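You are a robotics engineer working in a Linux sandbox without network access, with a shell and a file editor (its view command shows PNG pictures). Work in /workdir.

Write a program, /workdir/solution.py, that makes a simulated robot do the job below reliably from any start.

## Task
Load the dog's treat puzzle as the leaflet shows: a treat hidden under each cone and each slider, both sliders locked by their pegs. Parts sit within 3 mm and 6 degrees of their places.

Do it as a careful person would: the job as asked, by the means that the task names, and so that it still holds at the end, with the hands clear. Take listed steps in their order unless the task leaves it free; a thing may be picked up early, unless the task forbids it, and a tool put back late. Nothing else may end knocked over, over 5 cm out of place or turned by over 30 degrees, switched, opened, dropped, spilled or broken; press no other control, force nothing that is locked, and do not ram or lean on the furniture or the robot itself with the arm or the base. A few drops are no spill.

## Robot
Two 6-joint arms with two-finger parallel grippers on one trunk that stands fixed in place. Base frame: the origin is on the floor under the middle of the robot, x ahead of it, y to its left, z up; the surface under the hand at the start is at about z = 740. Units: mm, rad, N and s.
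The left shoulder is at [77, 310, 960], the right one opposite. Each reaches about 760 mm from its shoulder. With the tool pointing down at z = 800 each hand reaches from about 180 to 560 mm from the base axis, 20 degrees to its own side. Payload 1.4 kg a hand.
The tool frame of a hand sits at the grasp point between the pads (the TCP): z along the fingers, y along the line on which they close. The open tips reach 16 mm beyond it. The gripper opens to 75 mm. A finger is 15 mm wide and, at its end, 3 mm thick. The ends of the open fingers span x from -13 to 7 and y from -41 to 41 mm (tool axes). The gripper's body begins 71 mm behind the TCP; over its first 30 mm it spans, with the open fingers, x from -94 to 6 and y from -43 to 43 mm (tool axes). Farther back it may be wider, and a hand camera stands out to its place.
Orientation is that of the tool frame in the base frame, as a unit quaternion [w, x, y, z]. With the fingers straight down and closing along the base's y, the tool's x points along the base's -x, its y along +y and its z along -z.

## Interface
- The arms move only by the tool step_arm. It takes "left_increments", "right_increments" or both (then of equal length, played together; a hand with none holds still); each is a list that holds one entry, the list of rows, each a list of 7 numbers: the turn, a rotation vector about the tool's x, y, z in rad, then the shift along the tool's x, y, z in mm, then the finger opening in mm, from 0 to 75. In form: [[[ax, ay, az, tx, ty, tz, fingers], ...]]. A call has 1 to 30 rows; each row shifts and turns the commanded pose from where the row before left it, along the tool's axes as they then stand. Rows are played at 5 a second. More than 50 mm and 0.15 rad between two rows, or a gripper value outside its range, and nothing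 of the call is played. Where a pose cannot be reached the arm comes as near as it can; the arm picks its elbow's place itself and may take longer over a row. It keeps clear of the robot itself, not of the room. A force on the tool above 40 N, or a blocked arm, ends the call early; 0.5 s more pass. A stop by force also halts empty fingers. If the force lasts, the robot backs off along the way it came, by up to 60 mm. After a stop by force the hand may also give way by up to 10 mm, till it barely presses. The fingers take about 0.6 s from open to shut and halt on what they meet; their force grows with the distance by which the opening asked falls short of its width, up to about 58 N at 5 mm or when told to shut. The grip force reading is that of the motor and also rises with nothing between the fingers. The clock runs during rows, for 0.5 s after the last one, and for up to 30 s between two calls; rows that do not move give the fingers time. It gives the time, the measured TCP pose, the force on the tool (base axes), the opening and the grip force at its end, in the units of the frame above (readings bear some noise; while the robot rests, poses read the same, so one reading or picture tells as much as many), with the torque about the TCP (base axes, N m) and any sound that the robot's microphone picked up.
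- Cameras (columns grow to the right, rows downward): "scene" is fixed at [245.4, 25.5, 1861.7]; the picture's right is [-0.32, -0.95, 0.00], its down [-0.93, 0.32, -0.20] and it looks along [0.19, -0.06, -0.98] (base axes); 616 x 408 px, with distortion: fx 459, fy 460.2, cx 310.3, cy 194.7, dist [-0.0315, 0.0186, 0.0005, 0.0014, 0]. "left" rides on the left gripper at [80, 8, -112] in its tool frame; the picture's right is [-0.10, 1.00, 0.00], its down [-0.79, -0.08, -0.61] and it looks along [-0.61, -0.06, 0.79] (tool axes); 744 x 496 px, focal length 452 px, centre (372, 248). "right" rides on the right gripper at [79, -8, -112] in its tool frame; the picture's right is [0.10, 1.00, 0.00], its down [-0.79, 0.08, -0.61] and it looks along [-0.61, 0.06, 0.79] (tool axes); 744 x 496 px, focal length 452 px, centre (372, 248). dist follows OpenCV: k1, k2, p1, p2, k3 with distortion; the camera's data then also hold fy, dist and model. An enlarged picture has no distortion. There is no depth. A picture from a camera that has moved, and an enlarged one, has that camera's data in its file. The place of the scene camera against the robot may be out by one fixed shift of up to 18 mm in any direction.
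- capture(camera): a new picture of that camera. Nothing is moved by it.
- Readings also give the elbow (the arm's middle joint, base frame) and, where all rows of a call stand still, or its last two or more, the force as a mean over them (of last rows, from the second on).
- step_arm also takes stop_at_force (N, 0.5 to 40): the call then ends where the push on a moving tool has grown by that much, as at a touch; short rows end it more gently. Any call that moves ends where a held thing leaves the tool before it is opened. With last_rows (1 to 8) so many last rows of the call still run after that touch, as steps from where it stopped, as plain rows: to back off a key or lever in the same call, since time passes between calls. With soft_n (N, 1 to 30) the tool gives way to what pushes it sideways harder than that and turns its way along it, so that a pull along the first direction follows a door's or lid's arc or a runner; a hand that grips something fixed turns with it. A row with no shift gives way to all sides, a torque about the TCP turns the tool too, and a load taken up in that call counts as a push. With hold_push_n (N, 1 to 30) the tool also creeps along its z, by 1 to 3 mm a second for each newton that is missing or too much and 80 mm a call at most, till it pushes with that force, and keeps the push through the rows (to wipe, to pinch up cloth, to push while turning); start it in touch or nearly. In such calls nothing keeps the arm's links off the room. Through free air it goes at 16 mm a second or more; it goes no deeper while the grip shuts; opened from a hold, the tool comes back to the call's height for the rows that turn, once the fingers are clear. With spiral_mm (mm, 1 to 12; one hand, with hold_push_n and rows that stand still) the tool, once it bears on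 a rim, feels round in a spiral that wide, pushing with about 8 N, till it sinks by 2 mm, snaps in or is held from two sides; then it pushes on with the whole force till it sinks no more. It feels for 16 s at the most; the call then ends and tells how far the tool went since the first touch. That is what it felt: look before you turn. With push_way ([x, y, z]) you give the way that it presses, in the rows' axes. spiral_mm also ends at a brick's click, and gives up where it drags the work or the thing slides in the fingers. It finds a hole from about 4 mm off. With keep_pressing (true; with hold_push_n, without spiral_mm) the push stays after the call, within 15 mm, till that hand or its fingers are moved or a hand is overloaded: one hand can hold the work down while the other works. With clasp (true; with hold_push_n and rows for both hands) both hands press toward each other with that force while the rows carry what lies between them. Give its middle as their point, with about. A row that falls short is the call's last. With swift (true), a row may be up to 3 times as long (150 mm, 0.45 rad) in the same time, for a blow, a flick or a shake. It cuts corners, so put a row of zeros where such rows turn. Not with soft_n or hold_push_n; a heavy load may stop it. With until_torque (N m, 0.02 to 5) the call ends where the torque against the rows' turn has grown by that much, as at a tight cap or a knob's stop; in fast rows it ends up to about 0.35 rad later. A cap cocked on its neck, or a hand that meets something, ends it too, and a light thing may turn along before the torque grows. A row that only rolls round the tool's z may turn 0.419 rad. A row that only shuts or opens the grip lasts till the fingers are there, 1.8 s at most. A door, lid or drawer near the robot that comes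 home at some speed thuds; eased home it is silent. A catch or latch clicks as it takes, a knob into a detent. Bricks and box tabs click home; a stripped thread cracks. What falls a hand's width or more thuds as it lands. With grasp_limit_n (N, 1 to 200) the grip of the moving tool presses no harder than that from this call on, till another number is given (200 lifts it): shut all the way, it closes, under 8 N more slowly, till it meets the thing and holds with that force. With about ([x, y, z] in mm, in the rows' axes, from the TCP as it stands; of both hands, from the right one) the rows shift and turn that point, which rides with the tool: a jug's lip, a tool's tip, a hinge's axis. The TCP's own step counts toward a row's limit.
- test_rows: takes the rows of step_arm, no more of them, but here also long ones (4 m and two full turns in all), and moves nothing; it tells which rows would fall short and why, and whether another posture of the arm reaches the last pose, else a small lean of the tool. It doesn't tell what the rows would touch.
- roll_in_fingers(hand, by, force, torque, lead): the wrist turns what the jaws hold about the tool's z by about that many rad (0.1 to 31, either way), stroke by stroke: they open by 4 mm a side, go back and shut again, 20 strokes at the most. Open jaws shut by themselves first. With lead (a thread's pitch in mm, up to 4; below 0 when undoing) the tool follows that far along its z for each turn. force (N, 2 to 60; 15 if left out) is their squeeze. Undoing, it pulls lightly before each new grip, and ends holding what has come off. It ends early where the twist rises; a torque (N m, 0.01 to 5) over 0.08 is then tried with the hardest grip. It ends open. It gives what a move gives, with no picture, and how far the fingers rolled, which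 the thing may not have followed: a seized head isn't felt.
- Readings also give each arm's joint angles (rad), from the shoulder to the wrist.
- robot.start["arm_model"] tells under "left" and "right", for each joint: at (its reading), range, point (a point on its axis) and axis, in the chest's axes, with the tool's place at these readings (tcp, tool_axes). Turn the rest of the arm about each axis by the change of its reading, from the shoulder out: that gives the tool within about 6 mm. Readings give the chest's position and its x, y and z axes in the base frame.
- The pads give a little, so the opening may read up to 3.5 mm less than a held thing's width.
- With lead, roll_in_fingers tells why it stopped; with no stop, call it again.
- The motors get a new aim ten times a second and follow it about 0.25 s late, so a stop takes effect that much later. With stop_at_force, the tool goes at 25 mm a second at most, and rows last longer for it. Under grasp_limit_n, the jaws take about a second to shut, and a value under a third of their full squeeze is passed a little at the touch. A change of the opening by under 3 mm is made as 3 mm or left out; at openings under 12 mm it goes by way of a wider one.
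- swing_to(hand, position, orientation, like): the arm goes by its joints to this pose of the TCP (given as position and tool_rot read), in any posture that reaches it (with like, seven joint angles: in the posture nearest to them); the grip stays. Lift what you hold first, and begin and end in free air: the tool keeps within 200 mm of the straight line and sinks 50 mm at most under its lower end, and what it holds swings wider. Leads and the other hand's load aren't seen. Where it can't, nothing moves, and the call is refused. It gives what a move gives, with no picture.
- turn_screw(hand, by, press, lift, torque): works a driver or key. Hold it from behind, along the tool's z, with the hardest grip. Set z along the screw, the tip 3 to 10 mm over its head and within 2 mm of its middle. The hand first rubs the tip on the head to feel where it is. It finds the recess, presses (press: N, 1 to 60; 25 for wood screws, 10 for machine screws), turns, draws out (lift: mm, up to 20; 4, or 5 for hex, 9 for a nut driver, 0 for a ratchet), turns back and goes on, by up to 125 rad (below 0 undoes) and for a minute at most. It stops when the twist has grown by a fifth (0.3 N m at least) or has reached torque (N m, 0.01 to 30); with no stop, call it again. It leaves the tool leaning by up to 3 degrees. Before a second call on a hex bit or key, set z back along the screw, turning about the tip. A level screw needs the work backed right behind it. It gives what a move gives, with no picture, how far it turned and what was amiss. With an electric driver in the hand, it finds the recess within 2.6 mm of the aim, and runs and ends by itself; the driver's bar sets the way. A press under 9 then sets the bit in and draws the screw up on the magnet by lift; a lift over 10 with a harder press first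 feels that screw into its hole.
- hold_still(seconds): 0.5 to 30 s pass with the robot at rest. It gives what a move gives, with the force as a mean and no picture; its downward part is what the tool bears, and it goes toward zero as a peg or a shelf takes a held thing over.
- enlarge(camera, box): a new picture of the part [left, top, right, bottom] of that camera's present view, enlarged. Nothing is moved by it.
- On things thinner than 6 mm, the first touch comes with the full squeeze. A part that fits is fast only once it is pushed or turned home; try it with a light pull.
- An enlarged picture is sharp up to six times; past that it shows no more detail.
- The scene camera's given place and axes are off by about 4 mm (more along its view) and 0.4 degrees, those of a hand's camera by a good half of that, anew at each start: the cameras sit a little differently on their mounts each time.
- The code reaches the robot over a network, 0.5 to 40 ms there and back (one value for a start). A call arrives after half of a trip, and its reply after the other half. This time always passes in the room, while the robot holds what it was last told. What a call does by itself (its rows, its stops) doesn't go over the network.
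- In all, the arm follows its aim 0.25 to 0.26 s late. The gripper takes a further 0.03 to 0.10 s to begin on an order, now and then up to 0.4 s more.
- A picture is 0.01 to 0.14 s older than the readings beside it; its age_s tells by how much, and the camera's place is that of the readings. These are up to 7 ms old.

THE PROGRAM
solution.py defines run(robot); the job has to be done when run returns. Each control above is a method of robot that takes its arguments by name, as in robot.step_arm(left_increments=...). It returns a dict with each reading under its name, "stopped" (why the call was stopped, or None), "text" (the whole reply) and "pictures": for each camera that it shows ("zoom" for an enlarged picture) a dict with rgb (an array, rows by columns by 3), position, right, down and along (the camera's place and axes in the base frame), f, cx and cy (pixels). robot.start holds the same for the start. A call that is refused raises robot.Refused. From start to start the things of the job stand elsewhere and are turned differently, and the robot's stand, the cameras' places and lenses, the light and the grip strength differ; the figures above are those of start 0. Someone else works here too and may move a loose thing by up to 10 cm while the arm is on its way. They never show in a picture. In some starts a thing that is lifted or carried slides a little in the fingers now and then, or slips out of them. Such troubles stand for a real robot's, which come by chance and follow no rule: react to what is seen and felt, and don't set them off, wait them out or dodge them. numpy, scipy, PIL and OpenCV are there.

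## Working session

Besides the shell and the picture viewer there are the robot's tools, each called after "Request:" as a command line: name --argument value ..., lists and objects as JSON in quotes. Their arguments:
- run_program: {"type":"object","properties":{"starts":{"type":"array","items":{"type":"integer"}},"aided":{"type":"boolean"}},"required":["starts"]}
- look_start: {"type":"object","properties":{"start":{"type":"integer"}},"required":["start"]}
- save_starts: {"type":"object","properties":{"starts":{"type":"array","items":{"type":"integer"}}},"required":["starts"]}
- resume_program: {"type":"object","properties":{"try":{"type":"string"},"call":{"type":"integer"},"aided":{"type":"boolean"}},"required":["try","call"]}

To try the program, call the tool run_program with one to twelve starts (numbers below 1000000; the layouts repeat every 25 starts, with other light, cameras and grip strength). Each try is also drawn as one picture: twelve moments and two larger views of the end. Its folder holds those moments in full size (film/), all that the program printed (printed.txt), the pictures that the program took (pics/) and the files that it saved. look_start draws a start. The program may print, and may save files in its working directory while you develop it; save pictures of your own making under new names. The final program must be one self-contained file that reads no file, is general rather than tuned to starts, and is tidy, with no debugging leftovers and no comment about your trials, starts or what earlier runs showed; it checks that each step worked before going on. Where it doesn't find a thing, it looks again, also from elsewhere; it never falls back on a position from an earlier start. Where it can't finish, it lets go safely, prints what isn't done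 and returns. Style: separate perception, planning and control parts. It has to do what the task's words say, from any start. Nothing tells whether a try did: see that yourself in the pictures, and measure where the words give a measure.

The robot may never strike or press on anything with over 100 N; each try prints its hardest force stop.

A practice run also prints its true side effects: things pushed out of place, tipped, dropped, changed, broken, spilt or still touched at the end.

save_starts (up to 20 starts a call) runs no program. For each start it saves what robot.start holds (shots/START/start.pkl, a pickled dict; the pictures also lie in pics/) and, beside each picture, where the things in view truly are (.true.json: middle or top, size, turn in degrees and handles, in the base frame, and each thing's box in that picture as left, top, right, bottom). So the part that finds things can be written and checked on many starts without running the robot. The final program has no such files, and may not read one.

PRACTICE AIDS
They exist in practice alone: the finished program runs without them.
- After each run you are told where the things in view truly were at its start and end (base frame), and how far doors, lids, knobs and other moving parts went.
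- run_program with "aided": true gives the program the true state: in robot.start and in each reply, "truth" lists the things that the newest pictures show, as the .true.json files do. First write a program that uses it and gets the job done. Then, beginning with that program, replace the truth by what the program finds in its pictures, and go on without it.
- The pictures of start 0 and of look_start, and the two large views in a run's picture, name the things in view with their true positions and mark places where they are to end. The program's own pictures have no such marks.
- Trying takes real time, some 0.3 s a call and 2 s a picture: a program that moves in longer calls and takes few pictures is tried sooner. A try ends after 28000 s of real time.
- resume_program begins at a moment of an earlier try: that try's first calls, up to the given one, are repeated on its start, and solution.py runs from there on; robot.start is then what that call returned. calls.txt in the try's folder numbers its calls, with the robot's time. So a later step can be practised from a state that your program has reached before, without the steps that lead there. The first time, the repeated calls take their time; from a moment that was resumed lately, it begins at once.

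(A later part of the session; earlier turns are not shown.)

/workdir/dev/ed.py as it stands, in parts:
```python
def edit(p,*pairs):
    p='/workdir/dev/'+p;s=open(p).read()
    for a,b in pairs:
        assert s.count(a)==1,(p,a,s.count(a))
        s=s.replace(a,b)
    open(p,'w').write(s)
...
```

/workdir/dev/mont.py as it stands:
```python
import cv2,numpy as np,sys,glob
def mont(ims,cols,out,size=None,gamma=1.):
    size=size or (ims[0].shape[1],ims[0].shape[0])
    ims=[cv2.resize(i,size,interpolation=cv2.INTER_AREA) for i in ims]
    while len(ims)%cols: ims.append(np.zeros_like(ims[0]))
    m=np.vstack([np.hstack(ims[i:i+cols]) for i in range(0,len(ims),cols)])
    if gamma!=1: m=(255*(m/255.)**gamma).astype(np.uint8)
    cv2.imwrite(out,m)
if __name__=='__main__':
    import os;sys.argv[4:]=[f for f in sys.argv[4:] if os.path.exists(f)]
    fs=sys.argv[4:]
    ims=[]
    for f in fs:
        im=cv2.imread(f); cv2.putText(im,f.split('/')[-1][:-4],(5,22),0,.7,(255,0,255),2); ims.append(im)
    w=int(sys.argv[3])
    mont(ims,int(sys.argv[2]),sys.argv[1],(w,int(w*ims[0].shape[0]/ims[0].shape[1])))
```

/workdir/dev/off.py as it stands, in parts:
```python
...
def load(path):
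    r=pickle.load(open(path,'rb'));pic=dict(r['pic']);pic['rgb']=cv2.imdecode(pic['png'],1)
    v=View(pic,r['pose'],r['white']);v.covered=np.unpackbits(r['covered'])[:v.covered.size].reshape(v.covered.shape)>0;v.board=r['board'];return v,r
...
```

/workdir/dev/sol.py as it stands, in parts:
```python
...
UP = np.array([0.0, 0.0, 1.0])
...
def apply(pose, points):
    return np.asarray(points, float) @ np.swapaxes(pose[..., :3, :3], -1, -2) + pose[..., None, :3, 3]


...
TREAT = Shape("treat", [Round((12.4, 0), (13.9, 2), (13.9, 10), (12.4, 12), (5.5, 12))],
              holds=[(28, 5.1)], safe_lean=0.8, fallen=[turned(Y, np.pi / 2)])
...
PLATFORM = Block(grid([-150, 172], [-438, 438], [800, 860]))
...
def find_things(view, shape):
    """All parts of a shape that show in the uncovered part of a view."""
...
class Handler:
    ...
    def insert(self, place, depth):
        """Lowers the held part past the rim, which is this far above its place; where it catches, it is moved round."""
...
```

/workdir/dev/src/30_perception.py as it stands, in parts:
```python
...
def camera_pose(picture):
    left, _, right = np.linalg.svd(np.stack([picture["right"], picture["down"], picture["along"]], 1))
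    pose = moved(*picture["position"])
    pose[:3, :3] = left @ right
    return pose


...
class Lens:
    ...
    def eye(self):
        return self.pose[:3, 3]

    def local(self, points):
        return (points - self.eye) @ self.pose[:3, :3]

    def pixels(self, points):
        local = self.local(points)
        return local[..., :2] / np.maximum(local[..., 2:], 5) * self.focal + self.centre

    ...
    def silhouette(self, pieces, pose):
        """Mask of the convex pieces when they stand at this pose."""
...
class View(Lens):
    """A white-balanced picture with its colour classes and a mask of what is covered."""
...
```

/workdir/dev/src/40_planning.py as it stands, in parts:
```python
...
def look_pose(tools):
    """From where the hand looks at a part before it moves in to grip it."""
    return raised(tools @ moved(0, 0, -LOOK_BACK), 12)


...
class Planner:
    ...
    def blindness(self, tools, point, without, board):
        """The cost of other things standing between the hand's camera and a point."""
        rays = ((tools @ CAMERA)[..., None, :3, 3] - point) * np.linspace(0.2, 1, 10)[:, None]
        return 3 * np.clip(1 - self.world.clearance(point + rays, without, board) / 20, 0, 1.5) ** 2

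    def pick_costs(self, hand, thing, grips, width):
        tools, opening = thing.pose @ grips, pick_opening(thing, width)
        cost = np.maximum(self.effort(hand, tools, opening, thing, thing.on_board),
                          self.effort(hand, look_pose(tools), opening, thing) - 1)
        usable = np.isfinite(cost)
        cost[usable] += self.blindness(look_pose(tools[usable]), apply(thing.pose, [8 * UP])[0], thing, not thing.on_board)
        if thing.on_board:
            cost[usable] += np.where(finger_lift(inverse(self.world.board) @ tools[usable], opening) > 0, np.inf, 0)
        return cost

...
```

```bash
cd /workdir/dev; R=../runs/041_start81/d; ls ../runs/041_start81/pics | head -0; ls ../runs/041_start81/pics | grep -E '^(19[0-9]|20[0-9])' ; python3 mont.py /tmp/m.png 2 700 $R/0188_look.jpg $R/0189_treat.jpg $R/0191_treat.jpg $R/0193_treat.jpg $(ls ../runs/041_start81/pics/206*.png 2>/dev/null); cat src/30_perception.py | sed -n 1,380p
```

```text
191_right.json
191_right.png
192_zoom.json
192_zoom.png
194_right.json
194_right.png
195_zoom.json
195_zoom.png
197_right.json
197_right.png
198_zoom.json
198_zoom.png
205_zoom.json
205_zoom.png
206_zoom.json
206_zoom.png
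207_zoom.json
207_zoom.png
208_zoom.json
208_zoom.png
209_zoom.json
209_zoom.png
# ---------------------------------------------------------------- perception: pictures

COLOURS = {"cone": (-20, 20, 0.3), "treat": (20, 48, 0.25), "wood": (46, 70, 0.17),
           "peg": (68, 95, 0.4), "slider": (-150, -100, 0.25)}


def camera_pose(picture):
    left, _, right = np.linalg.svd(np.stack([picture["right"], picture["down"], picture["along"]], 1))
    pose = moved(*picture["position"])
    pose[:3, :3] = left @ right
    return pose


def grown(mask, pixels):
    return cv2.dilate(mask.astype(np.uint8), cv2.getStructuringElement(cv2.MORPH_ELLIPSE, (2 * pixels + 1,) * 2)) > 0


def opened(mask, pixels):
    return grown(~grown(~mask, pixels), pixels)


def blobs(mask, least):
    count, labels, stats, _ = cv2.connectedComponentsWithStats(mask.astype(np.uint8))
    return [labels == index for index in range(1, count) if stats[index, cv2.CC_STAT_AREA] >= least]


class Lens:
    """A pinhole camera at a pose in the world."""

    def __init__(self, picture, pose):
        self.pose, self.focal = pose, float(picture["f"])
        self.centre = np.array([picture["cx"], picture["cy"]]) - 0.5
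        self.size = np.array(picture["rgb"].shape[1::-1])

    @property
    def eye(self):
        return self.pose[:3, 3]

    def local(self, points):
        return (points - self.eye) @ self.pose[:3, :3]

    def pixels(self, points):
        local = self.local(points)
        return local[..., :2] / np.maximum(local[..., 2:], 5) * self.focal + self.centre

    def rays(self, pixels):
        flat = (np.asarray(pixels, float) - self.centre) / self.focal
        return np.concatenate([flat, np.ones_like(flat[..., :1])], -1) @ self.pose[:3, :3].T

    def at_height(self, pixels, height):
        rays = self.rays(pixels)
        return self.eye + rays * ((height - self.eye[2]) / np.minimum(rays[..., 2:], -1e-3))

    def lookup(self, image, pixels, outside):
        column, row = np.moveaxis(np.rint(np.clip(pixels, -9, 9999)).astype(int), -1, 0)
        inside = (column >= 2) & (column < self.size[0] - 2) & (row >= 2) & (row < self.size[1] - 2)
        return np.where(inside, image[row * inside, column * inside], outside)

    def silhouette(self, pieces, pose):
        """Mask of the convex pieces when they stand at this pose."""
        mask = np.zeros(self.size[::-1], np.uint8)
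        for piece in pieces:
            corners = np.clip(self.pixels(apply(pose, piece)), -4000, 4000)
            cv2.fillConvexPoly(mask, cv2.convexHull(np.rint(corners * 8).astype(np.int32)), 1, shift=3)
        return mask > 0


class View(Lens):
    """A white-balanced picture with its colour classes and a mask of what is covered."""

    def __init__(self, picture, pose, white):
        super().__init__(picture, pose)
        balanced = (picture["rgb"].astype(np.float32) + 3) * np.float32(white.mean() / white)
        self.image = cv2.GaussianBlur(balanced, (0, 0), 0.9)
        red, green, blue = np.moveaxis(np.log(cv2.GaussianBlur(balanced, (0, 0), 1.2)), -1, 0)
        self.light = (red + green + blue) / 3
        self.warmth = red - blue
        self.saturation = np.hypot(red - green, green - blue)
        hue = np.degrees(np.arctan2(green - blue, red - green))
        self.colour = {name: (hue > low) & (hue < high) & (self.saturation > least)
                       for name, (low, high, least) in COLOURS.items()}
        glare = (picture["rgb"][..., 0] > 242) & (hue > 46) & (hue < 105) & (np.abs(self.saturation - 0.32) < 0.22)
        self.colour["peg"] = binary_fill_holes(self.colour["peg"] & ~glare)
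        self.colour["wood"] |= glare & ~self.colour["peg"]
        self.covered = np.zeros(hue.shape, bool)
        self.board = None

    def shows(self, points):
        """Which of these points are not hidden by the board, if its pose in this view is known."""
        if self.board is None:
            return np.ones(len(points), bool)
        to_board = inverse(self.board)
        return BOARD.shown(apply(to_board, points), apply(to_board, [self.eye])[0])

    def profiles(self, pixels, normals, reach):
        """Colours along short lines across the edges, at half-pixel steps."""
        steps = np.arange(-reach - 4, reach + 4.01, 0.5)
        lines = (pixels[:, None] + normals[:, None] * steps[:, None]).astype(np.float32)
        if not len(lines):
            return lines, np.zeros(lines.shape[:2] + (3,))
        colours = cv2.remap(self.image, lines[..., 0], lines[..., 1], cv2.INTER_CUBIC, borderMode=cv2.BORDER_REPLICATE)
        return lines, colours


def table_white(picture, pose, bare):
    """The colour of the table in this picture, at the spots that the test calls bare; None if too few show."""
    lens = Lens(picture, pose)
    pixels = grid(range(4, lens.size[0], 8), range(4, lens.size[1], 8)).astype(int)
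    colours = cv2.blur(picture["rgb"], (5, 5))[pixels[:, 1], pixels[:, 0]] + 3.0
    colours = colours[bare(lens.at_height(pixels, TABLE)) & (colours.min(1) > 50) & (colours.max(1) < 250)]
    if len(colours) < 200:
        return None
    colours = colours[colours.mean(1) >= np.median(colours.mean(1))]
    return np.median(colours / colours.mean(1, keepdims=True), 0)


# ---------------------------------------------------------------- perception: fitting edges

@dataclass
class Fit:
    pose: np.ndarray
    matched: int
    expected: int
    score: float

    @property
    def share(self):
        return self.matched / max(self.expected, 1)


def edge_normals(view, points, ways):
    pixels = view.pixels(points)
    tangent = unit(view.pixels(points + 0.1 * ways) - pixels)
    return pixels, np.stack([-tangent[:, 1], tangent[:, 0]], 1)


def strongest_peak(strength, allowed, reach, least):
    """Offset of the best peak on each profile, to a fraction of a pixel, and its strength (0 where there is none)."""
    offsets = np.linspace(-reach, reach, strength.shape[1])
    peak = np.zeros_like(allowed)
    peak[:, 1:-1] = (strength[:, 1:-1] >= strength[:, :-2]) & (strength[:, 1:-1] > strength[:, 2:])
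    score = (allowed & peak & (strength > least)) * np.minimum(strength, 5 * least)
    score = score * np.exp(-0.5 * (offsets / (0.8 * reach)) ** 2)
    row, best = np.arange(len(score)), np.clip(score.argmax(1), 1, len(offsets) - 2)
    before, top, after = (strength[row, best + step] for step in (-1, 0, 1))
    offset = offsets[best] + 0.25 * (before - after) / np.minimum(before - 2 * top + after, -1e-6)
    return np.where(score[row, best] > 0, offset, 0), np.where(score[row, best] > 0, top, 0)


def stiffness_of(doubt, yaw=0.0):
    """Inverse covariance for standard deviations of turns and shifts along level axes at this yaw."""
    axes = np.kron(np.eye(2), turned(Z, yaw)[:3, :3])
    return axes @ np.diag(np.asarray(doubt, float) ** -2) @ axes.T


def fit_edges(view, guess, match, reaches, stiffness, start=None):
    """Moves a pose until its edges lie on those of the picture.

    match(view, pose, reach) gives the edge points, their normals in the picture, the offsets found and their
    weights; stiffness is the inverse covariance of the guess, for turns and shifts in world axes.
    """
    pose = guess if start is None else start
    for reach in reaches:
        points, normals, offsets, weights = match(view, pose, reach)
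        local = view.local(points)
        slope = np.column_stack([normals, -np.sum(normals * local[:, :2], 1) / local[:, 2]]) / local[:, 2:]
        slope = view.focal * slope @ view.pose[:3, :3].T
        jacobian = np.hstack([np.cross(points - pose[:3, 3], slope), slope])
        drift, change = change_between(guess, pose), np.zeros(6)
        for _ in range(4):
            trust = weights / (1 + ((offsets - jacobian @ change) / (0.25 * reach)) ** 2) ** 2 * (2 / reach) ** 2
            information = jacobian.T @ (jacobian * trust[:, None]) + stiffness
            change = np.linalg.solve(information, jacobian.T @ (trust * offsets) - stiffness @ drift)
        pose = nudged(pose, change)
    misses = np.abs(offsets - jacobian @ change) / (0.5 * reach)
    return Fit(pose, int(np.sum((weights > 0) & (misses < 1))), len(misses), weights @ np.exp(-0.5 * misses ** 2))


def best_of(fits):
    return max(fits, key=lambda fit: fit.score)


def board_edges(view, pose):
    """The board's edges that should show: points, pixels, normals towards the lower side, and which are outer."""
    shown = BOARD.shown(BOARD.points, apply(inverse(pose), [view.eye])[0])
    points, outward = apply(pose, BOARD.points[shown]), BOARD.outward[shown] @ pose[:3, :3].T
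    pixels, normals = edge_normals(view, points, np.cross(pose[:3, 2], outward))
    normals *= np.sign(np.sum(normals * (view.pixels(points + 0.2 * outward) - pixels), 1))[:, None]
    return points, pixels, normals, BOARD.outer[shown]


def off_board(view):
    """Where the picture shows a finger or a part, so that it tells nothing about the board."""
    parts = np.any([view.colour[name] for name in ("cone", "treat", "peg", "slider")], 0)
    return grown(opened(parts, 2) | view.covered, 4)


def match_board(view, pose, reach, blocked):
    points, pixels, normals, outer = board_edges(view, pose)
    keep = ~view.lookup(blocked, pixels, True) & (view.local(points)[:, 2] > 20)
    points, pixels, normals, outer = points[keep], pixels[keep], normals[keep], outer[keep, None]
    lines, colours = view.profiles(pixels, normals, reach)
    light, warmth = colours.mean(2), colours[..., 0] - colours[..., 2]
    level = (light[:, 3:-13] + light[:, 13:-3]) / 2 + 8
    darker, paler = ((values[:, 6:-10] - values[:, 10:-6]) / level for values in (light, warmth))
    wood = view.lookup(view.colour["wood"], lines, False)
    allowed = ~view.lookup(blocked, lines[:, 8:-8], True) & wood[:, 3:-13] & (outer | wood[:, 13:-3])
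    strength = np.where(outer, np.maximum(paler, darker * (paler > 0)), darker)
    offsets, found = strongest_peak(strength, allowed, reach, 0.035)
    return points, normals, offsets, (found > 0) * 1.0


def fit_board(view, guess, doubt, reaches=(12, 8, 6, 4, 3, 2, 2)):
    return fit_edges(view, guess, partial(match_board, blocked=off_board(view)), reaches, stiffness_of(doubt))


def refind_board(view, guess):
    """Fits the board for a calibrated hand camera, from several starts within a few mm of the guess."""
    match, stiffness = partial(match_board, blocked=off_board(view)), stiffness_of([0.005] * 3 + [4, 4, 2.5])
    shifts = np.vstack([circle(0, 0, 1), circle(4, 2, 3), circle(-4, -2, 3)])
    return best_of(fit_edges(view, guess, match, (14, 10, 7, 5, 4, 3, 2, 2), stiffness, moved(*shift) @ guess)
                   for shift in shifts)


def search_board(view, guess):
    """A rough pose of the board for a hand camera that may point several degrees off."""
    usable, blocked = grown(view.colour["wood"], 2), off_board(view)
    distances = []
    for channel in (view.light, view.warmth):
        across, down = (cv2.Sobel(channel, cv2.CV_32F, *order) / -8 for order in ((1, 0), (0, 1)))
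        strong, way = (np.hypot(across, down) > 0.022) & usable & ~blocked, np.arctan2(down, across)
        for sector in range(12):
            edges = strong & (np.cos(way - sector * np.pi / 6) > 0.9)
            distances.append(cv2.distanceTransform((~edges).astype(np.uint8), cv2.DIST_L2, 3))
    distances = np.array(distances)
    points, pixels, normals, outer = board_edges(view, guess)
    near = np.flatnonzero(np.all((pixels > -60) & (pixels < view.size + 60), 1))[::3]
    layer = np.rint(np.arctan2(normals[near, 1], normals[near, 0]) / (np.pi / 6)).astype(int) % 12 + 12 * outer[near]
    random, scale = np.random.default_rng(0), np.array([0.05, 0.05, 0.04, 11, 11, 9])
    changes = random.normal(size=(4000, 6)) * scale
    for tolerance in (16, 12, 9, 7, 5, 4):
        turns = Rotation.from_rotvec(changes[:, :3]).as_matrix()
        seen = view.pixels(np.einsum("hij,nj->hni", turns, points[near] - view.eye) + view.eye + changes[:, None, 3:])
        column, row = np.moveaxis(np.clip(np.rint(seen).astype(int), 0, view.size - 1), -1, 0)
        score = np.where(view.lookup(blocked, seen, True), 0.3,
                         np.exp(-0.5 * (distances[layer, row, column] / tolerance) ** 2)).sum(1)
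        best = changes[np.argsort(-score)[:40]]
        first, second, third = best[random.integers(0, 40, (3, 900))]
        changes = np.vstack([best, first + (second - third) / 2 + random.normal(size=(900, 6)) * scale * 0.03])
    return nudged(moved(*view.eye), best[0]) @ moved(*-view.eye) @ guess


def part_edges(view, shape, pose):
    """A part's edges that should show: points, pixels, normals (outwards on the outline), and which are outline."""
    points, ways = shape.edges(apply(inverse(pose), [view.eye])[0])
    points = apply(pose, points)
    pixels, normals = edge_normals(view, points, ways @ pose[:3, :3].T)
    mask = view.silhouette(shape.pieces, pose)
    ahead, behind = (view.lookup(mask, pixels + step * normals, True) for step in (2.5, -2.5))
    normals[ahead & ~behind] *= -1
    keep = ~view.lookup(view.covered, pixels, True) & view.shows(points)
    return points[keep], pixels[keep], normals[keep], (ahead != behind)[keep]


def match_outline(view, pose, reach, shape, mask):
    points, pixels, normals, outline = part_edges(view, shape, pose)
    points, pixels, normals = points[outline], pixels[outline], normals[outline]
    lines, _ = view.profiles(pixels, normals, reach)
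    inside, free = view.lookup(mask, lines, False) * 1.0, ~view.lookup(view.covered, lines, True)
    strength = sum(inside[:, 8 - k:-8 - k] - inside[:, 8 + k:-8 + k] for k in (1, 3, 5, 7)) / 4
    offsets, found = strongest_peak(strength, free[:, :-16] & free[:, 16:], reach, 0.5)
    return points, normals, offsets, (found > 0) * 1.0


def match_creases(view, pose, reach, shape):
    points, pixels, normals, _ = part_edges(view, shape, pose)
    lines, colours = view.profiles(pixels, normals, reach)
    free = ~view.lookup(view.covered, lines, True)
    level = (colours[:, 3:-13] + colours[:, 13:-3]).mean(2) / 2 + 8
    strength = length(colours[:, 6:-10] - colours[:, 10:-6]) / level
    offsets, found = strongest_peak(strength, free[:, 4:-12] & free[:, 12:-4], reach, 0.04)
    return points, normals, offsets, np.minimum(found / 0.12, 1) ** 2


def part_mask(view, shape):
    mask = view.colour[shape.name]
    if shape is TREAT:
        top = opened(mask, 1)
        mask = mask | (view.colour["cone"] & (view.saturation < 0.7) & grown(top, int(view.focal / 25)))
    return opened(mask, 1) & ~view.covered


def fit_creases(view, shape, guess, stiffness, start):
    return fit_edges(view, guess, partial(match_creases, shape=shape), (6, 4, 3, 3, 3), stiffness, start)


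def fit_part(view, shape, guess, stiffness, loyalty=1.0):
    """Fits a part by its outline, then by its creases at several distances; loyalty favours the guess."""
    scale = view.focal / view.local(guess[:3, 3])[2]
    reaches = [round(max(scale * mm, 5)) for mm in (8, 5, 3, 1.5, 1)]
    rough = fit_edges(view, guess, partial(match_outline, shape=shape, mask=part_mask(view, shape)), reaches, stiffness)
    refine = partial(fit_creases, view, shape, guess, stiffness)
    nearer = unit(view.eye - apply(guess, [shape.height / 2 * UP])[0])
    kept = refine(guess)
    best = best_of([kept] + [refine(moved(*nearer * mm) @ rough.pose) for mm in (0, 1.5, 3, 4.5)])
    best = best_of([best] + [refine(moved(*nearer * mm) @ best.pose) for mm in (-2, -1, 1, 2)])
    return best if best.score > loyalty * kept.score else kept


def fit_from(view, shape, starts, stiffness, reaches, guess=None):
    """The best fit by creases alone from many starts; the reaches are in mm."""
    scale = view.focal / view.local(starts[0, :3, 3])[2]
    reaches = [round(max(scale * mm, 3)) for mm in (*reaches, 0, 0)]
    return best_of(fit_edges(view, start if guess is None else guess, partial(match_creases, shape=shape), reaches,
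                             stiffness, start) for start in starts)


def fit_shaded(view, shape, guess, stiffness):
    """Fits a part whose colour does not show its outline."""
    shifts = np.vstack([circle(0, 0, 1), circle(2.5, 0, 6), circle(5, 0, 10)]) @ view.pose[:3, :3].T
    return fit_from(view, shape, moved(*shifts.T) @ guess, stiffness, (2.5, 2, 1.3, 0.8, 0.4), guess)


def fit_seated(view, slot, near):
    """Fits the part that sits level in a slot; a slider is sought in its channel about the pose `near`."""
    shape, home = slot.shape, slot.home[:3, 3]
    if shape is SLIDER:
        places = np.unique(np.maximum(abs(near[0, 3]) + np.arange(-9, 10, 1.5), abs(home[0])))
        places = moved(np.sign(home[0]) * places, *home[1:]) @ turned(Z, np.pi * (near[0, 0] < 0))
    else:
        places = moved(*np.vstack([circle(0, 0, 1), circle(1.6, 0, 6), circle(3.2, 0, 12)]).T) @ slot.home
    stiffness = stiffness_of([0.003, 0.003, 0.02, 3, 0.7 if shape is SLIDER else 3, 0.15], heading(view.board))
    return fit_from(view, shape, view.board @ places, stiffness, (1.5, 1, 0.6, 0.3))


def fit_tipped(view, slot):
    """Fits a treat that stands on edge or leans in its well."""
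    rests = TREAT.toppled(turned(Y, np.radians([45, 68, 90])), 24)
    places = np.concatenate([slot.home @ moved(*mm * unit(rests[:, :3, 2] * (1, 1, 0)).T) @ rests for mm in (-3, 0, 3)])
    return fit_from(view, TREAT, view.board @ places, stiffness_of([0.1, 0.1, 0.1, 2, 2, 0.5]), (2, 1.5, 1, 0.5))


def slide_onto(view, shape, guess, mask, reach=22):
    """The guess shifted across the line of sight onto a mask; its score counts the pixels hit less those missed."""
    scale = view.focal / view.local(Thing(shape, guess).middle)[2]
    template, margin = view.silhouette(shape.pieces, guess), int(reach * scale)
    left, top, width, height = cv2.boundingRect(template.astype(np.uint8))
    if width * height < 50:
        return Fit(guess, 0, 0, 0.0)
    worth = np.pad(np.where(mask, 1, np.where(view.covered, 0, -0.5)).astype(np.float32), margin)
    score = cv2.matchTemplate(worth[top:top + height + 2 * margin, left:left + width + 2 * margin],
                              template[top:top + height, left:left + width].astype(np.float32), cv2.TM_CCORR)
    shift = (np.array(cv2.minMaxLoc(score)[3]) - margin) / scale
    pose = moved(*view.pose[:3, :2] @ shift) @ guess
    outline = view.silhouette(shape.pieces, pose)
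    return Fit(pose, (outline & mask).sum(), max((outline & ~view.covered).sum(), 0.4 * outline.sum()), score.max())


def search_part(view, shape, guesses, stiffness):
    """Fits a part from those of many guesses that cover its colour best."""
    mask = part_mask(view, shape)
    slid = sorted((slide_onto(view, shape, guess, mask) for guess in guesses), key=lambda fit: fit.score)
    fits = [fit_part(view, shape, fit.pose, stiffness) for fit in slid[-6:]]
    return max(fits, key=lambda fit: fit.score * colour_match(view, shape, fit))


def colour_match(view, shape, fit):
    """A weight for a fit that grows with how much of the part has the right colour."""
    return 0.4 + coverage(view, shape, fit.pose)


def coverage(view, shape, pose, shown=True):
    """How much of what the board lets show of a part (or of what it should hide) has the part's colour."""
    inner = apply(pose, shape.corners * (0.7, 0.7, 0.9))
    pixels = view.pixels(inner[view.shows(inner) == shown])
    pixels = pixels[~view.lookup(view.covered, pixels, True)]
    return view.lookup(part_mask(view, shape), pixels, False).mean() if len(pixels) > 12 else 0.0


def dark_end(view, pixel, reach, way):
```

View /tmp/m.png

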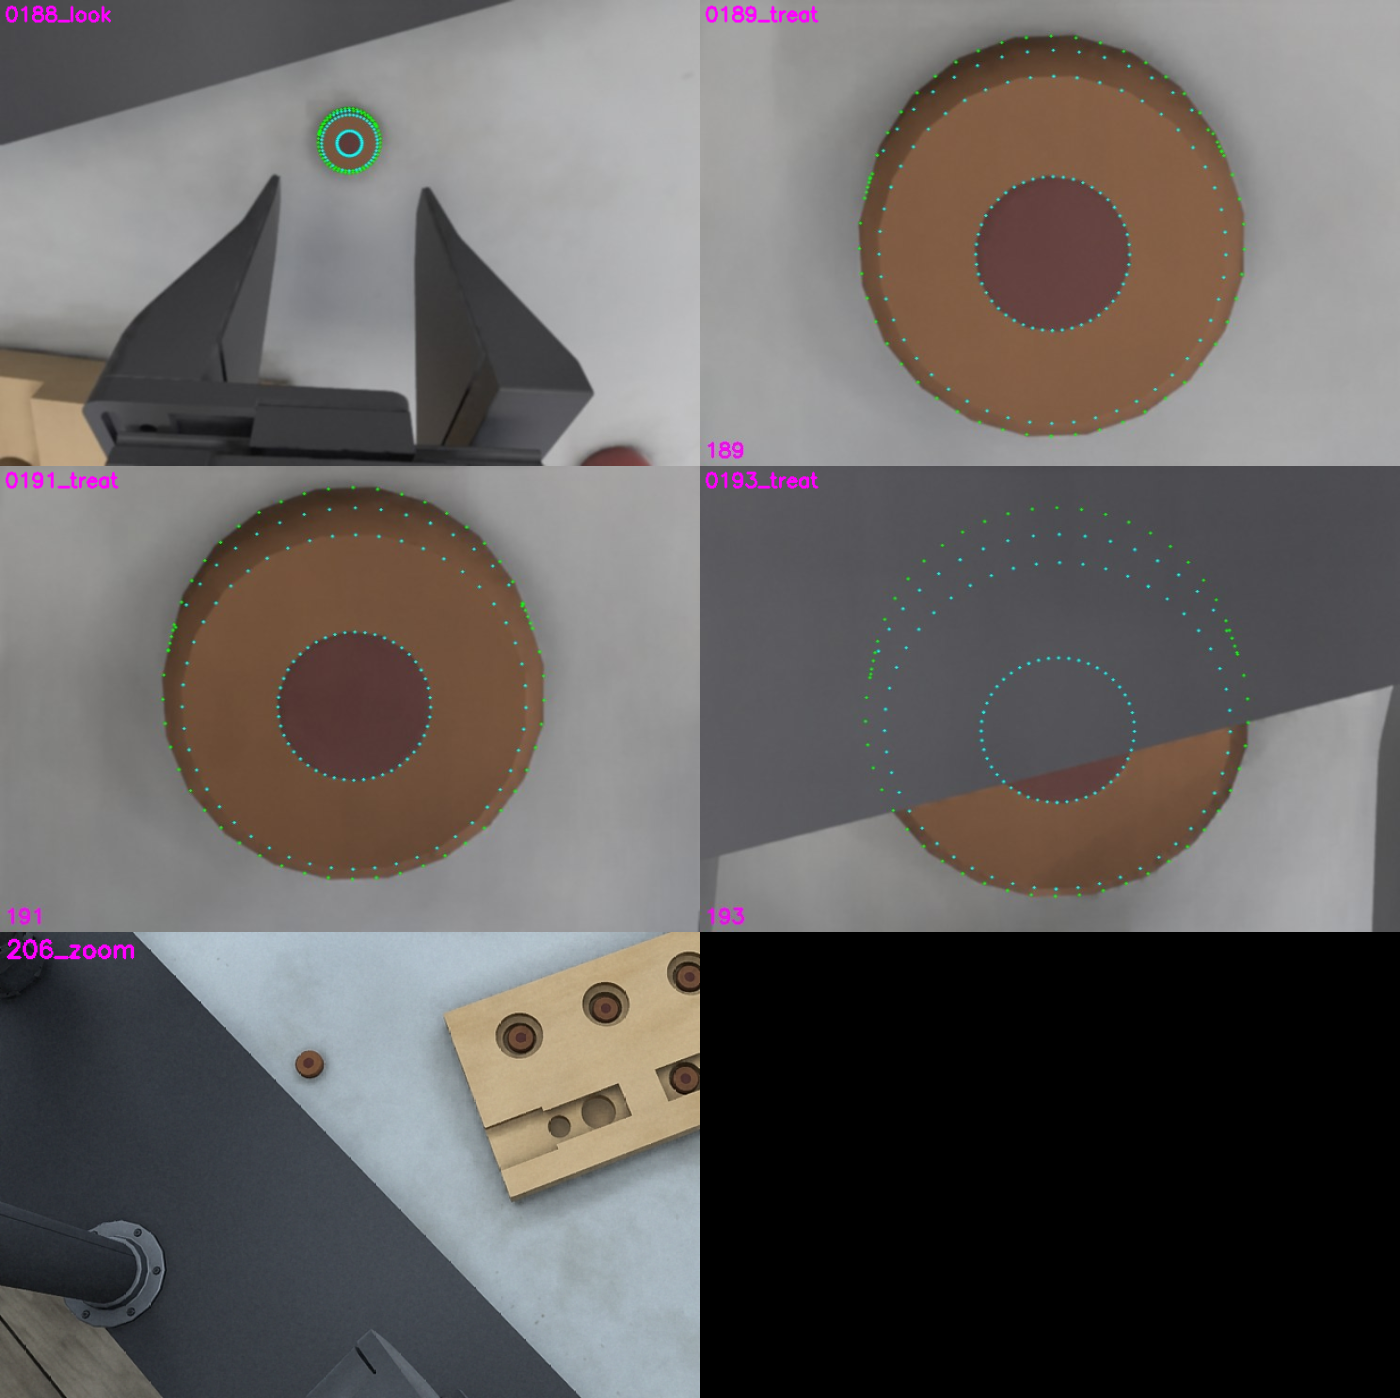

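```bash
cd /workdir/dev; ls ../runs/041_start81/pics | grep -E '^(21[0-9]).*png' | tr '\n' ' '; P=../runs/041_start81/pics; python3 mont.py /tmp/m.png 3 500 $(ls $P/21[0-5]*.png); sed -n '/\[215\]/,/\[24[0-9]\]/p' ../runs/041_start81/log.txt | grep -v "seated\|step" | cut -c1-200 | head; cat src/32_scene.py | sed -n '/^def find_things/,/^def find_in_slot/p'
```

```text
210_zoom.png 211_zoom.png 212_zoom.png 216_right.png 217_zoom.png 219_zoom.png [215] SURVEY board [ 440.34 -151.18] 155.1 [('t', 208, 75), ('s', 610, -368), ('s', 621, 69), ('p', 510, -358), ('p', 619, 235), ('c', 607, -469), ('c', 474, 78), ('c', 468, 188)] placed t[ 0.1 -0.6] 
[215]   TRUTH board [434.0, -164.0, 756.0] 155.0 treat [-95.3 -51.1  14. ] t0; treat [ 94.3 -50.9  14. ] t0; treat [ -0.  -49.7  14. ] t0; treat [-47.4  49.6  14. ] t0
[219]  fit treat 135/174 [ 0.76 -0.03  0.    1.05 -4.75  3.57] at [207.77  78.07 743.57]
[219] EXAMINED right treat [207.77  78.07 746.  ] axis [0. 0. 1.] True
[219] TRANSFER ('left', 'treat', array([207.77,  78.07, 740.  ]), 'tilt', -20, None, np.float64(2.0))
[221] PICK
[223]  slide [-6.26  0.46 -1.99] 0.95
[224]  fit treat 138/162 [ 0.04  0.41 -0.01  0.   -0.07  0.8 ] at [201.51  78.47 738.81]
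[226]  fit treat 154/169 [ 0.01  0.   -0.   -0.58 -0.11  0.47] at [200.93  78.36 739.28]
[228]  fit treat 154/171 [ 0.02  0.16  0.   -0.52 -0.31  0.22] at [200.4   78.05 739.5 ]
def find_things(view, shape):
    """All parts of a shape that show in the uncovered part of a view."""
    things = []
    bare = (view.saturation < 0.2) & (view.light > np.percentile(view.light, 90) - 0.9)
    queue = blobs(part_mask(view, shape), 40)
    while queue:
        blob = queue.pop()
        spot = view.at_height(np.argwhere(blob).mean(0)[::-1], TABLE + shape.height / 2)
        size = 2 * shape.radius * shape.height * (view.focal / view.local(spot)[2]) ** 2
        if not 0.3 * size < blob.sum() < 8 * size:
            continue
        pose, share = locate(view, shape, blob)
        outline = grown(view.silhouette(shape.pieces, pose), 2)
        ring = grown(outline, 4) & ~outline & ~view.covered
        if share > 0.62 and ring.any() and (bare | view.colour["wood"])[ring].mean() > 0.4:
            things.append(Thing(shape, pose))
            queue += blobs(blob & ~outline, 40)
    return things


def find_in_slot(view, slot):
```

View /tmp/m.png

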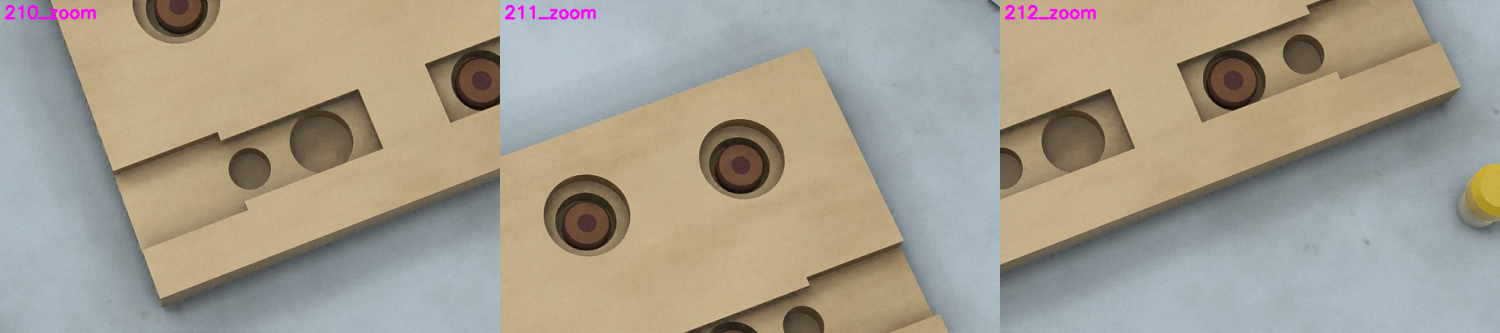

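```bash
cd /workdir/dev; python3 - <<'EOF'
import json,glob,numpy as np
for f in sorted(glob.glob('../runs/041_start81/pics/2[1-4]*.json')):
    d=json.load(open(f)); p=d.get('position') or d
    print(f[-14:],np.round(p))
EOF
```

```text
/210_zoom.json [ 158. -319. 1816.]
/211_zoom.json [ 158. -319. 1816.]
/212_zoom.json [ 158. -319. 1816.]
216_right.json [156.  68. 938.]
/217_zoom.json [156.  68. 938.]
/219_zoom.json [149.  70. 912.]
/221_zoom.json [142.  72. 893.]
/226_zoom.json [ 158. -319. 1816.]
/227_zoom.json [ 158. -319. 1816.]
/228_zoom.json [ 158. -319. 1816.]
/229_zoom.json [ 158. -319. 1816.]
/230_zoom.json [ 158. -319. 1816.]
/231_zoom.json [ 158. -319. 1816.]
/232_zoom.json [ 158. -319. 1816.]
/233_zoom.json [ 158. -319. 1816.]
/235_zoom.json [238. 256. 958.]
/238_zoom.json [ 158. -319. 1816.]
/239_zoom.json [ 158. -319. 1816.]
/240_zoom.json [ 158. -319. 1816.]
/241_zoom.json [ 158. -319. 1816.]
/242_zoom.json [ 158. -319. 1816.]
/243_zoom.json [ 158. -319. 1816.]
/244_zoom.json [ 158. -319. 1816.]
/245_zoom.json [ 158. -319. 1816.]
/249_zoom.json [ 259. -217.  960.]
```

View /workdir/runs/041_start81/pics/235_zoom.png

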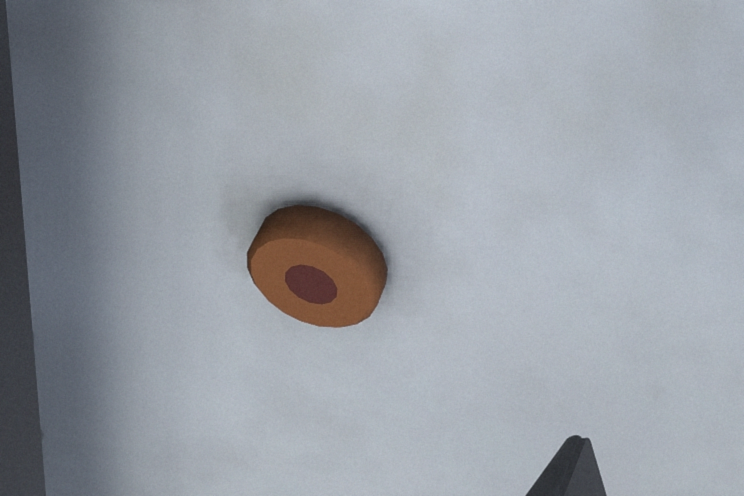

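```bash
cd /workdir/dev; cat > /tmp/t3.py <<'EOF'
import sys; sys.path.insert(0,'/workdir/dev')
from off import *
import json
d=json.load(open('/workdir/runs/041_start81/pics/235_zoom.json'))
d['rgb']=cv2.imread('/workdir/runs/041_start81/pics/235_zoom.png')[...,::-1].copy()
v=View(d,camera_pose(d),np.array([0.96,1,1.05]))
m=v.silhouette(PLATFORM.pieces,np.eye(4))
print(m.mean(), m[260,320], np.flatnonzero(m[260])[[0,-1]] if m[260].any() else None, v.local(PLATFORM.pieces[0])[:,2].round())
print([t.middle for t in find_things(v,TREAT)])
EOF
python3 /tmp/t3.py; cat > p1.py <<'EOF'
from ed import *
edit('src/30_perception.py',('''            corners = np.clip(self.pixels(apply(pose, piece)), -4000, 4000)
            cv2.fillConvexPoly(mask, cv2.convexHull(np.rint(corners * 8).astype(np.int32)), 1, shift=3)
        return mask > 0
''','''            corners = np.clip(self.pixels(self.in_front(apply(pose, piece))), -1e6, 1e6)
            if len(corners):
                cv2.fillConvexPoly(mask, cv2.convexHull(np.rint(corners * 8).astype(np.int32)), 1, shift=3)
        return mask > 0

    def in_front(self, corners):
        """Points that span as much of a convex piece as lies in front of the camera."""
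        depth = self.local(corners)[:, 2] - 10
        near, far = depth < 0, depth >= 0
        share = depth[far, None] / (depth[far, None] - depth[near])
        cuts = corners[far, None] + share[..., None] * (corners[near] - corners[far, None])
        return np.vstack([corners[far], cuts.reshape(-1, 3)])
'''))
edit('src/40_planning.py',('''        cost[usable] += self.blindness(look_pose(tools[usable]), apply(thing.pose, [8 * UP])[0], thing, not thing.on_board)
''','''        cost[usable] += np.maximum(*(self.blindness(poses, apply(thing.pose, [8 * UP])[0], thing, not thing.on_board)
                                     for poses in (look_pose(tools[usable]), tools[usable])))
'''))
EOF
python3 p1.py; python3 build.py e2; python3 /tmp/t3.py
```

```text
0.9611542880679848 True [  0 743] [ 417.  378. -164. -203.  538.  499.  -43.  -82.]
0.09285303936871314 False [ 0 69] [ 417.  378. -164. -203.  538.  499.  -43.  -82.]Traceback (most recent call last):
  File "/tmp/t3.py", line 9, in <module>
    print([t.middle for t in find_things(v,TREAT)])
                             ~~~~~~~~~~~^^^^^^^^^
  File "/workdir/dev/sol.py", line 999, in find_things
    pose, share = locate(view, shape, blob)
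                  ~~~~~~^^^^^^^^^^^^^^^^^^^
  File "/workdir/dev/sol.py", line 978, in locate
    lenient.covered = view.covered | (view.silhouette(BOARD.block.pieces, view.board) | opened(others, 2)) & ~blob
                                      ~~~~~~~~~~~~~~~^^^^^^^^^^^^^^^^^^^^^^^^^^^^^^^^
  File "/workdir/dev/sol.py", line 519, in silhouette
    corners = np.clip(self.pixels(apply(pose, piece)), -4000, 4000)
                                  ~~~~~^^^^^^^^^^^^^
  File "/workdir/dev/sol.py", line 77, in apply
    return np.asarray(points, float) @ np.swapaxes(pose[..., :3, :3], -1, -2) + pose[..., None, :3, 3]
                                                   ~~~~^^^^^^^^^^^^^
TypeError: 'NoneType' object is not subscriptable
Traceback (most recent call last):
  File "/tmp/t3.py", line 9, in <module>
    print([t.middle for t in find_things(v,TREAT)])
                             ~~~~~~~~~~~^^^^^^^^^
  File "/workdir/dev/sol.py", line 1008, in find_things
    pose, share = locate(view, shape, blob)
                  ~~~~~~^^^^^^^^^^^^^^^^^^^
  File "/workdir/dev/sol.py", line 987, in locate
    lenient.covered = view.covered | (view.silhouette(BOARD.block.pieces, view.board) | opened(others, 2)) & ~blob
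                                      ~~~~~~~~~~~~~~~^^^^^^^^^^^^^^^^^^^^^^^^^^^^^^^^
  File "/workdir/dev/sol.py", line 519, in silhouette
    corners = np.clip(self.pixels(self.in_front(apply(pose, piece))), -1e6, 1e6)
                                                ~~~~~^^^^^^^^^^^^^
  File "/workdir/dev/sol.py", line 77, in apply
    return np.asarray(points, float) @ np.swapaxes(pose[..., :3, :3], -1, -2) + pose[..., None, :3, 3]
                                                   ~~~~^^^^^^^^^^^^^
TypeError: 'NoneType' object is not subscriptable
```

```bash
cd /workdir/dev; sed -i 's/^m=v.sil/v.board=on_table(440,-151,2.7);import time;t0=time.time()\nm=v.sil/; s/^print(m.mean()/print(time.time()-t0,m.mean()/' /tmp/t3.py; python3 /tmp/t3.py; cat /workdir/solution.py
```

```text
0.0003452301025390625 0.09285303936871314 False [ 0 69] [ 417.  378. -164. -203.  538.  499.  -43.  -82.]
[array([199.55,  76.7 , 746.  ])]
import sys
sys.path.insert(0,'/workdir/dev')
from trc import *
def run(robot):
    sol.run(Proxy(robot))
```

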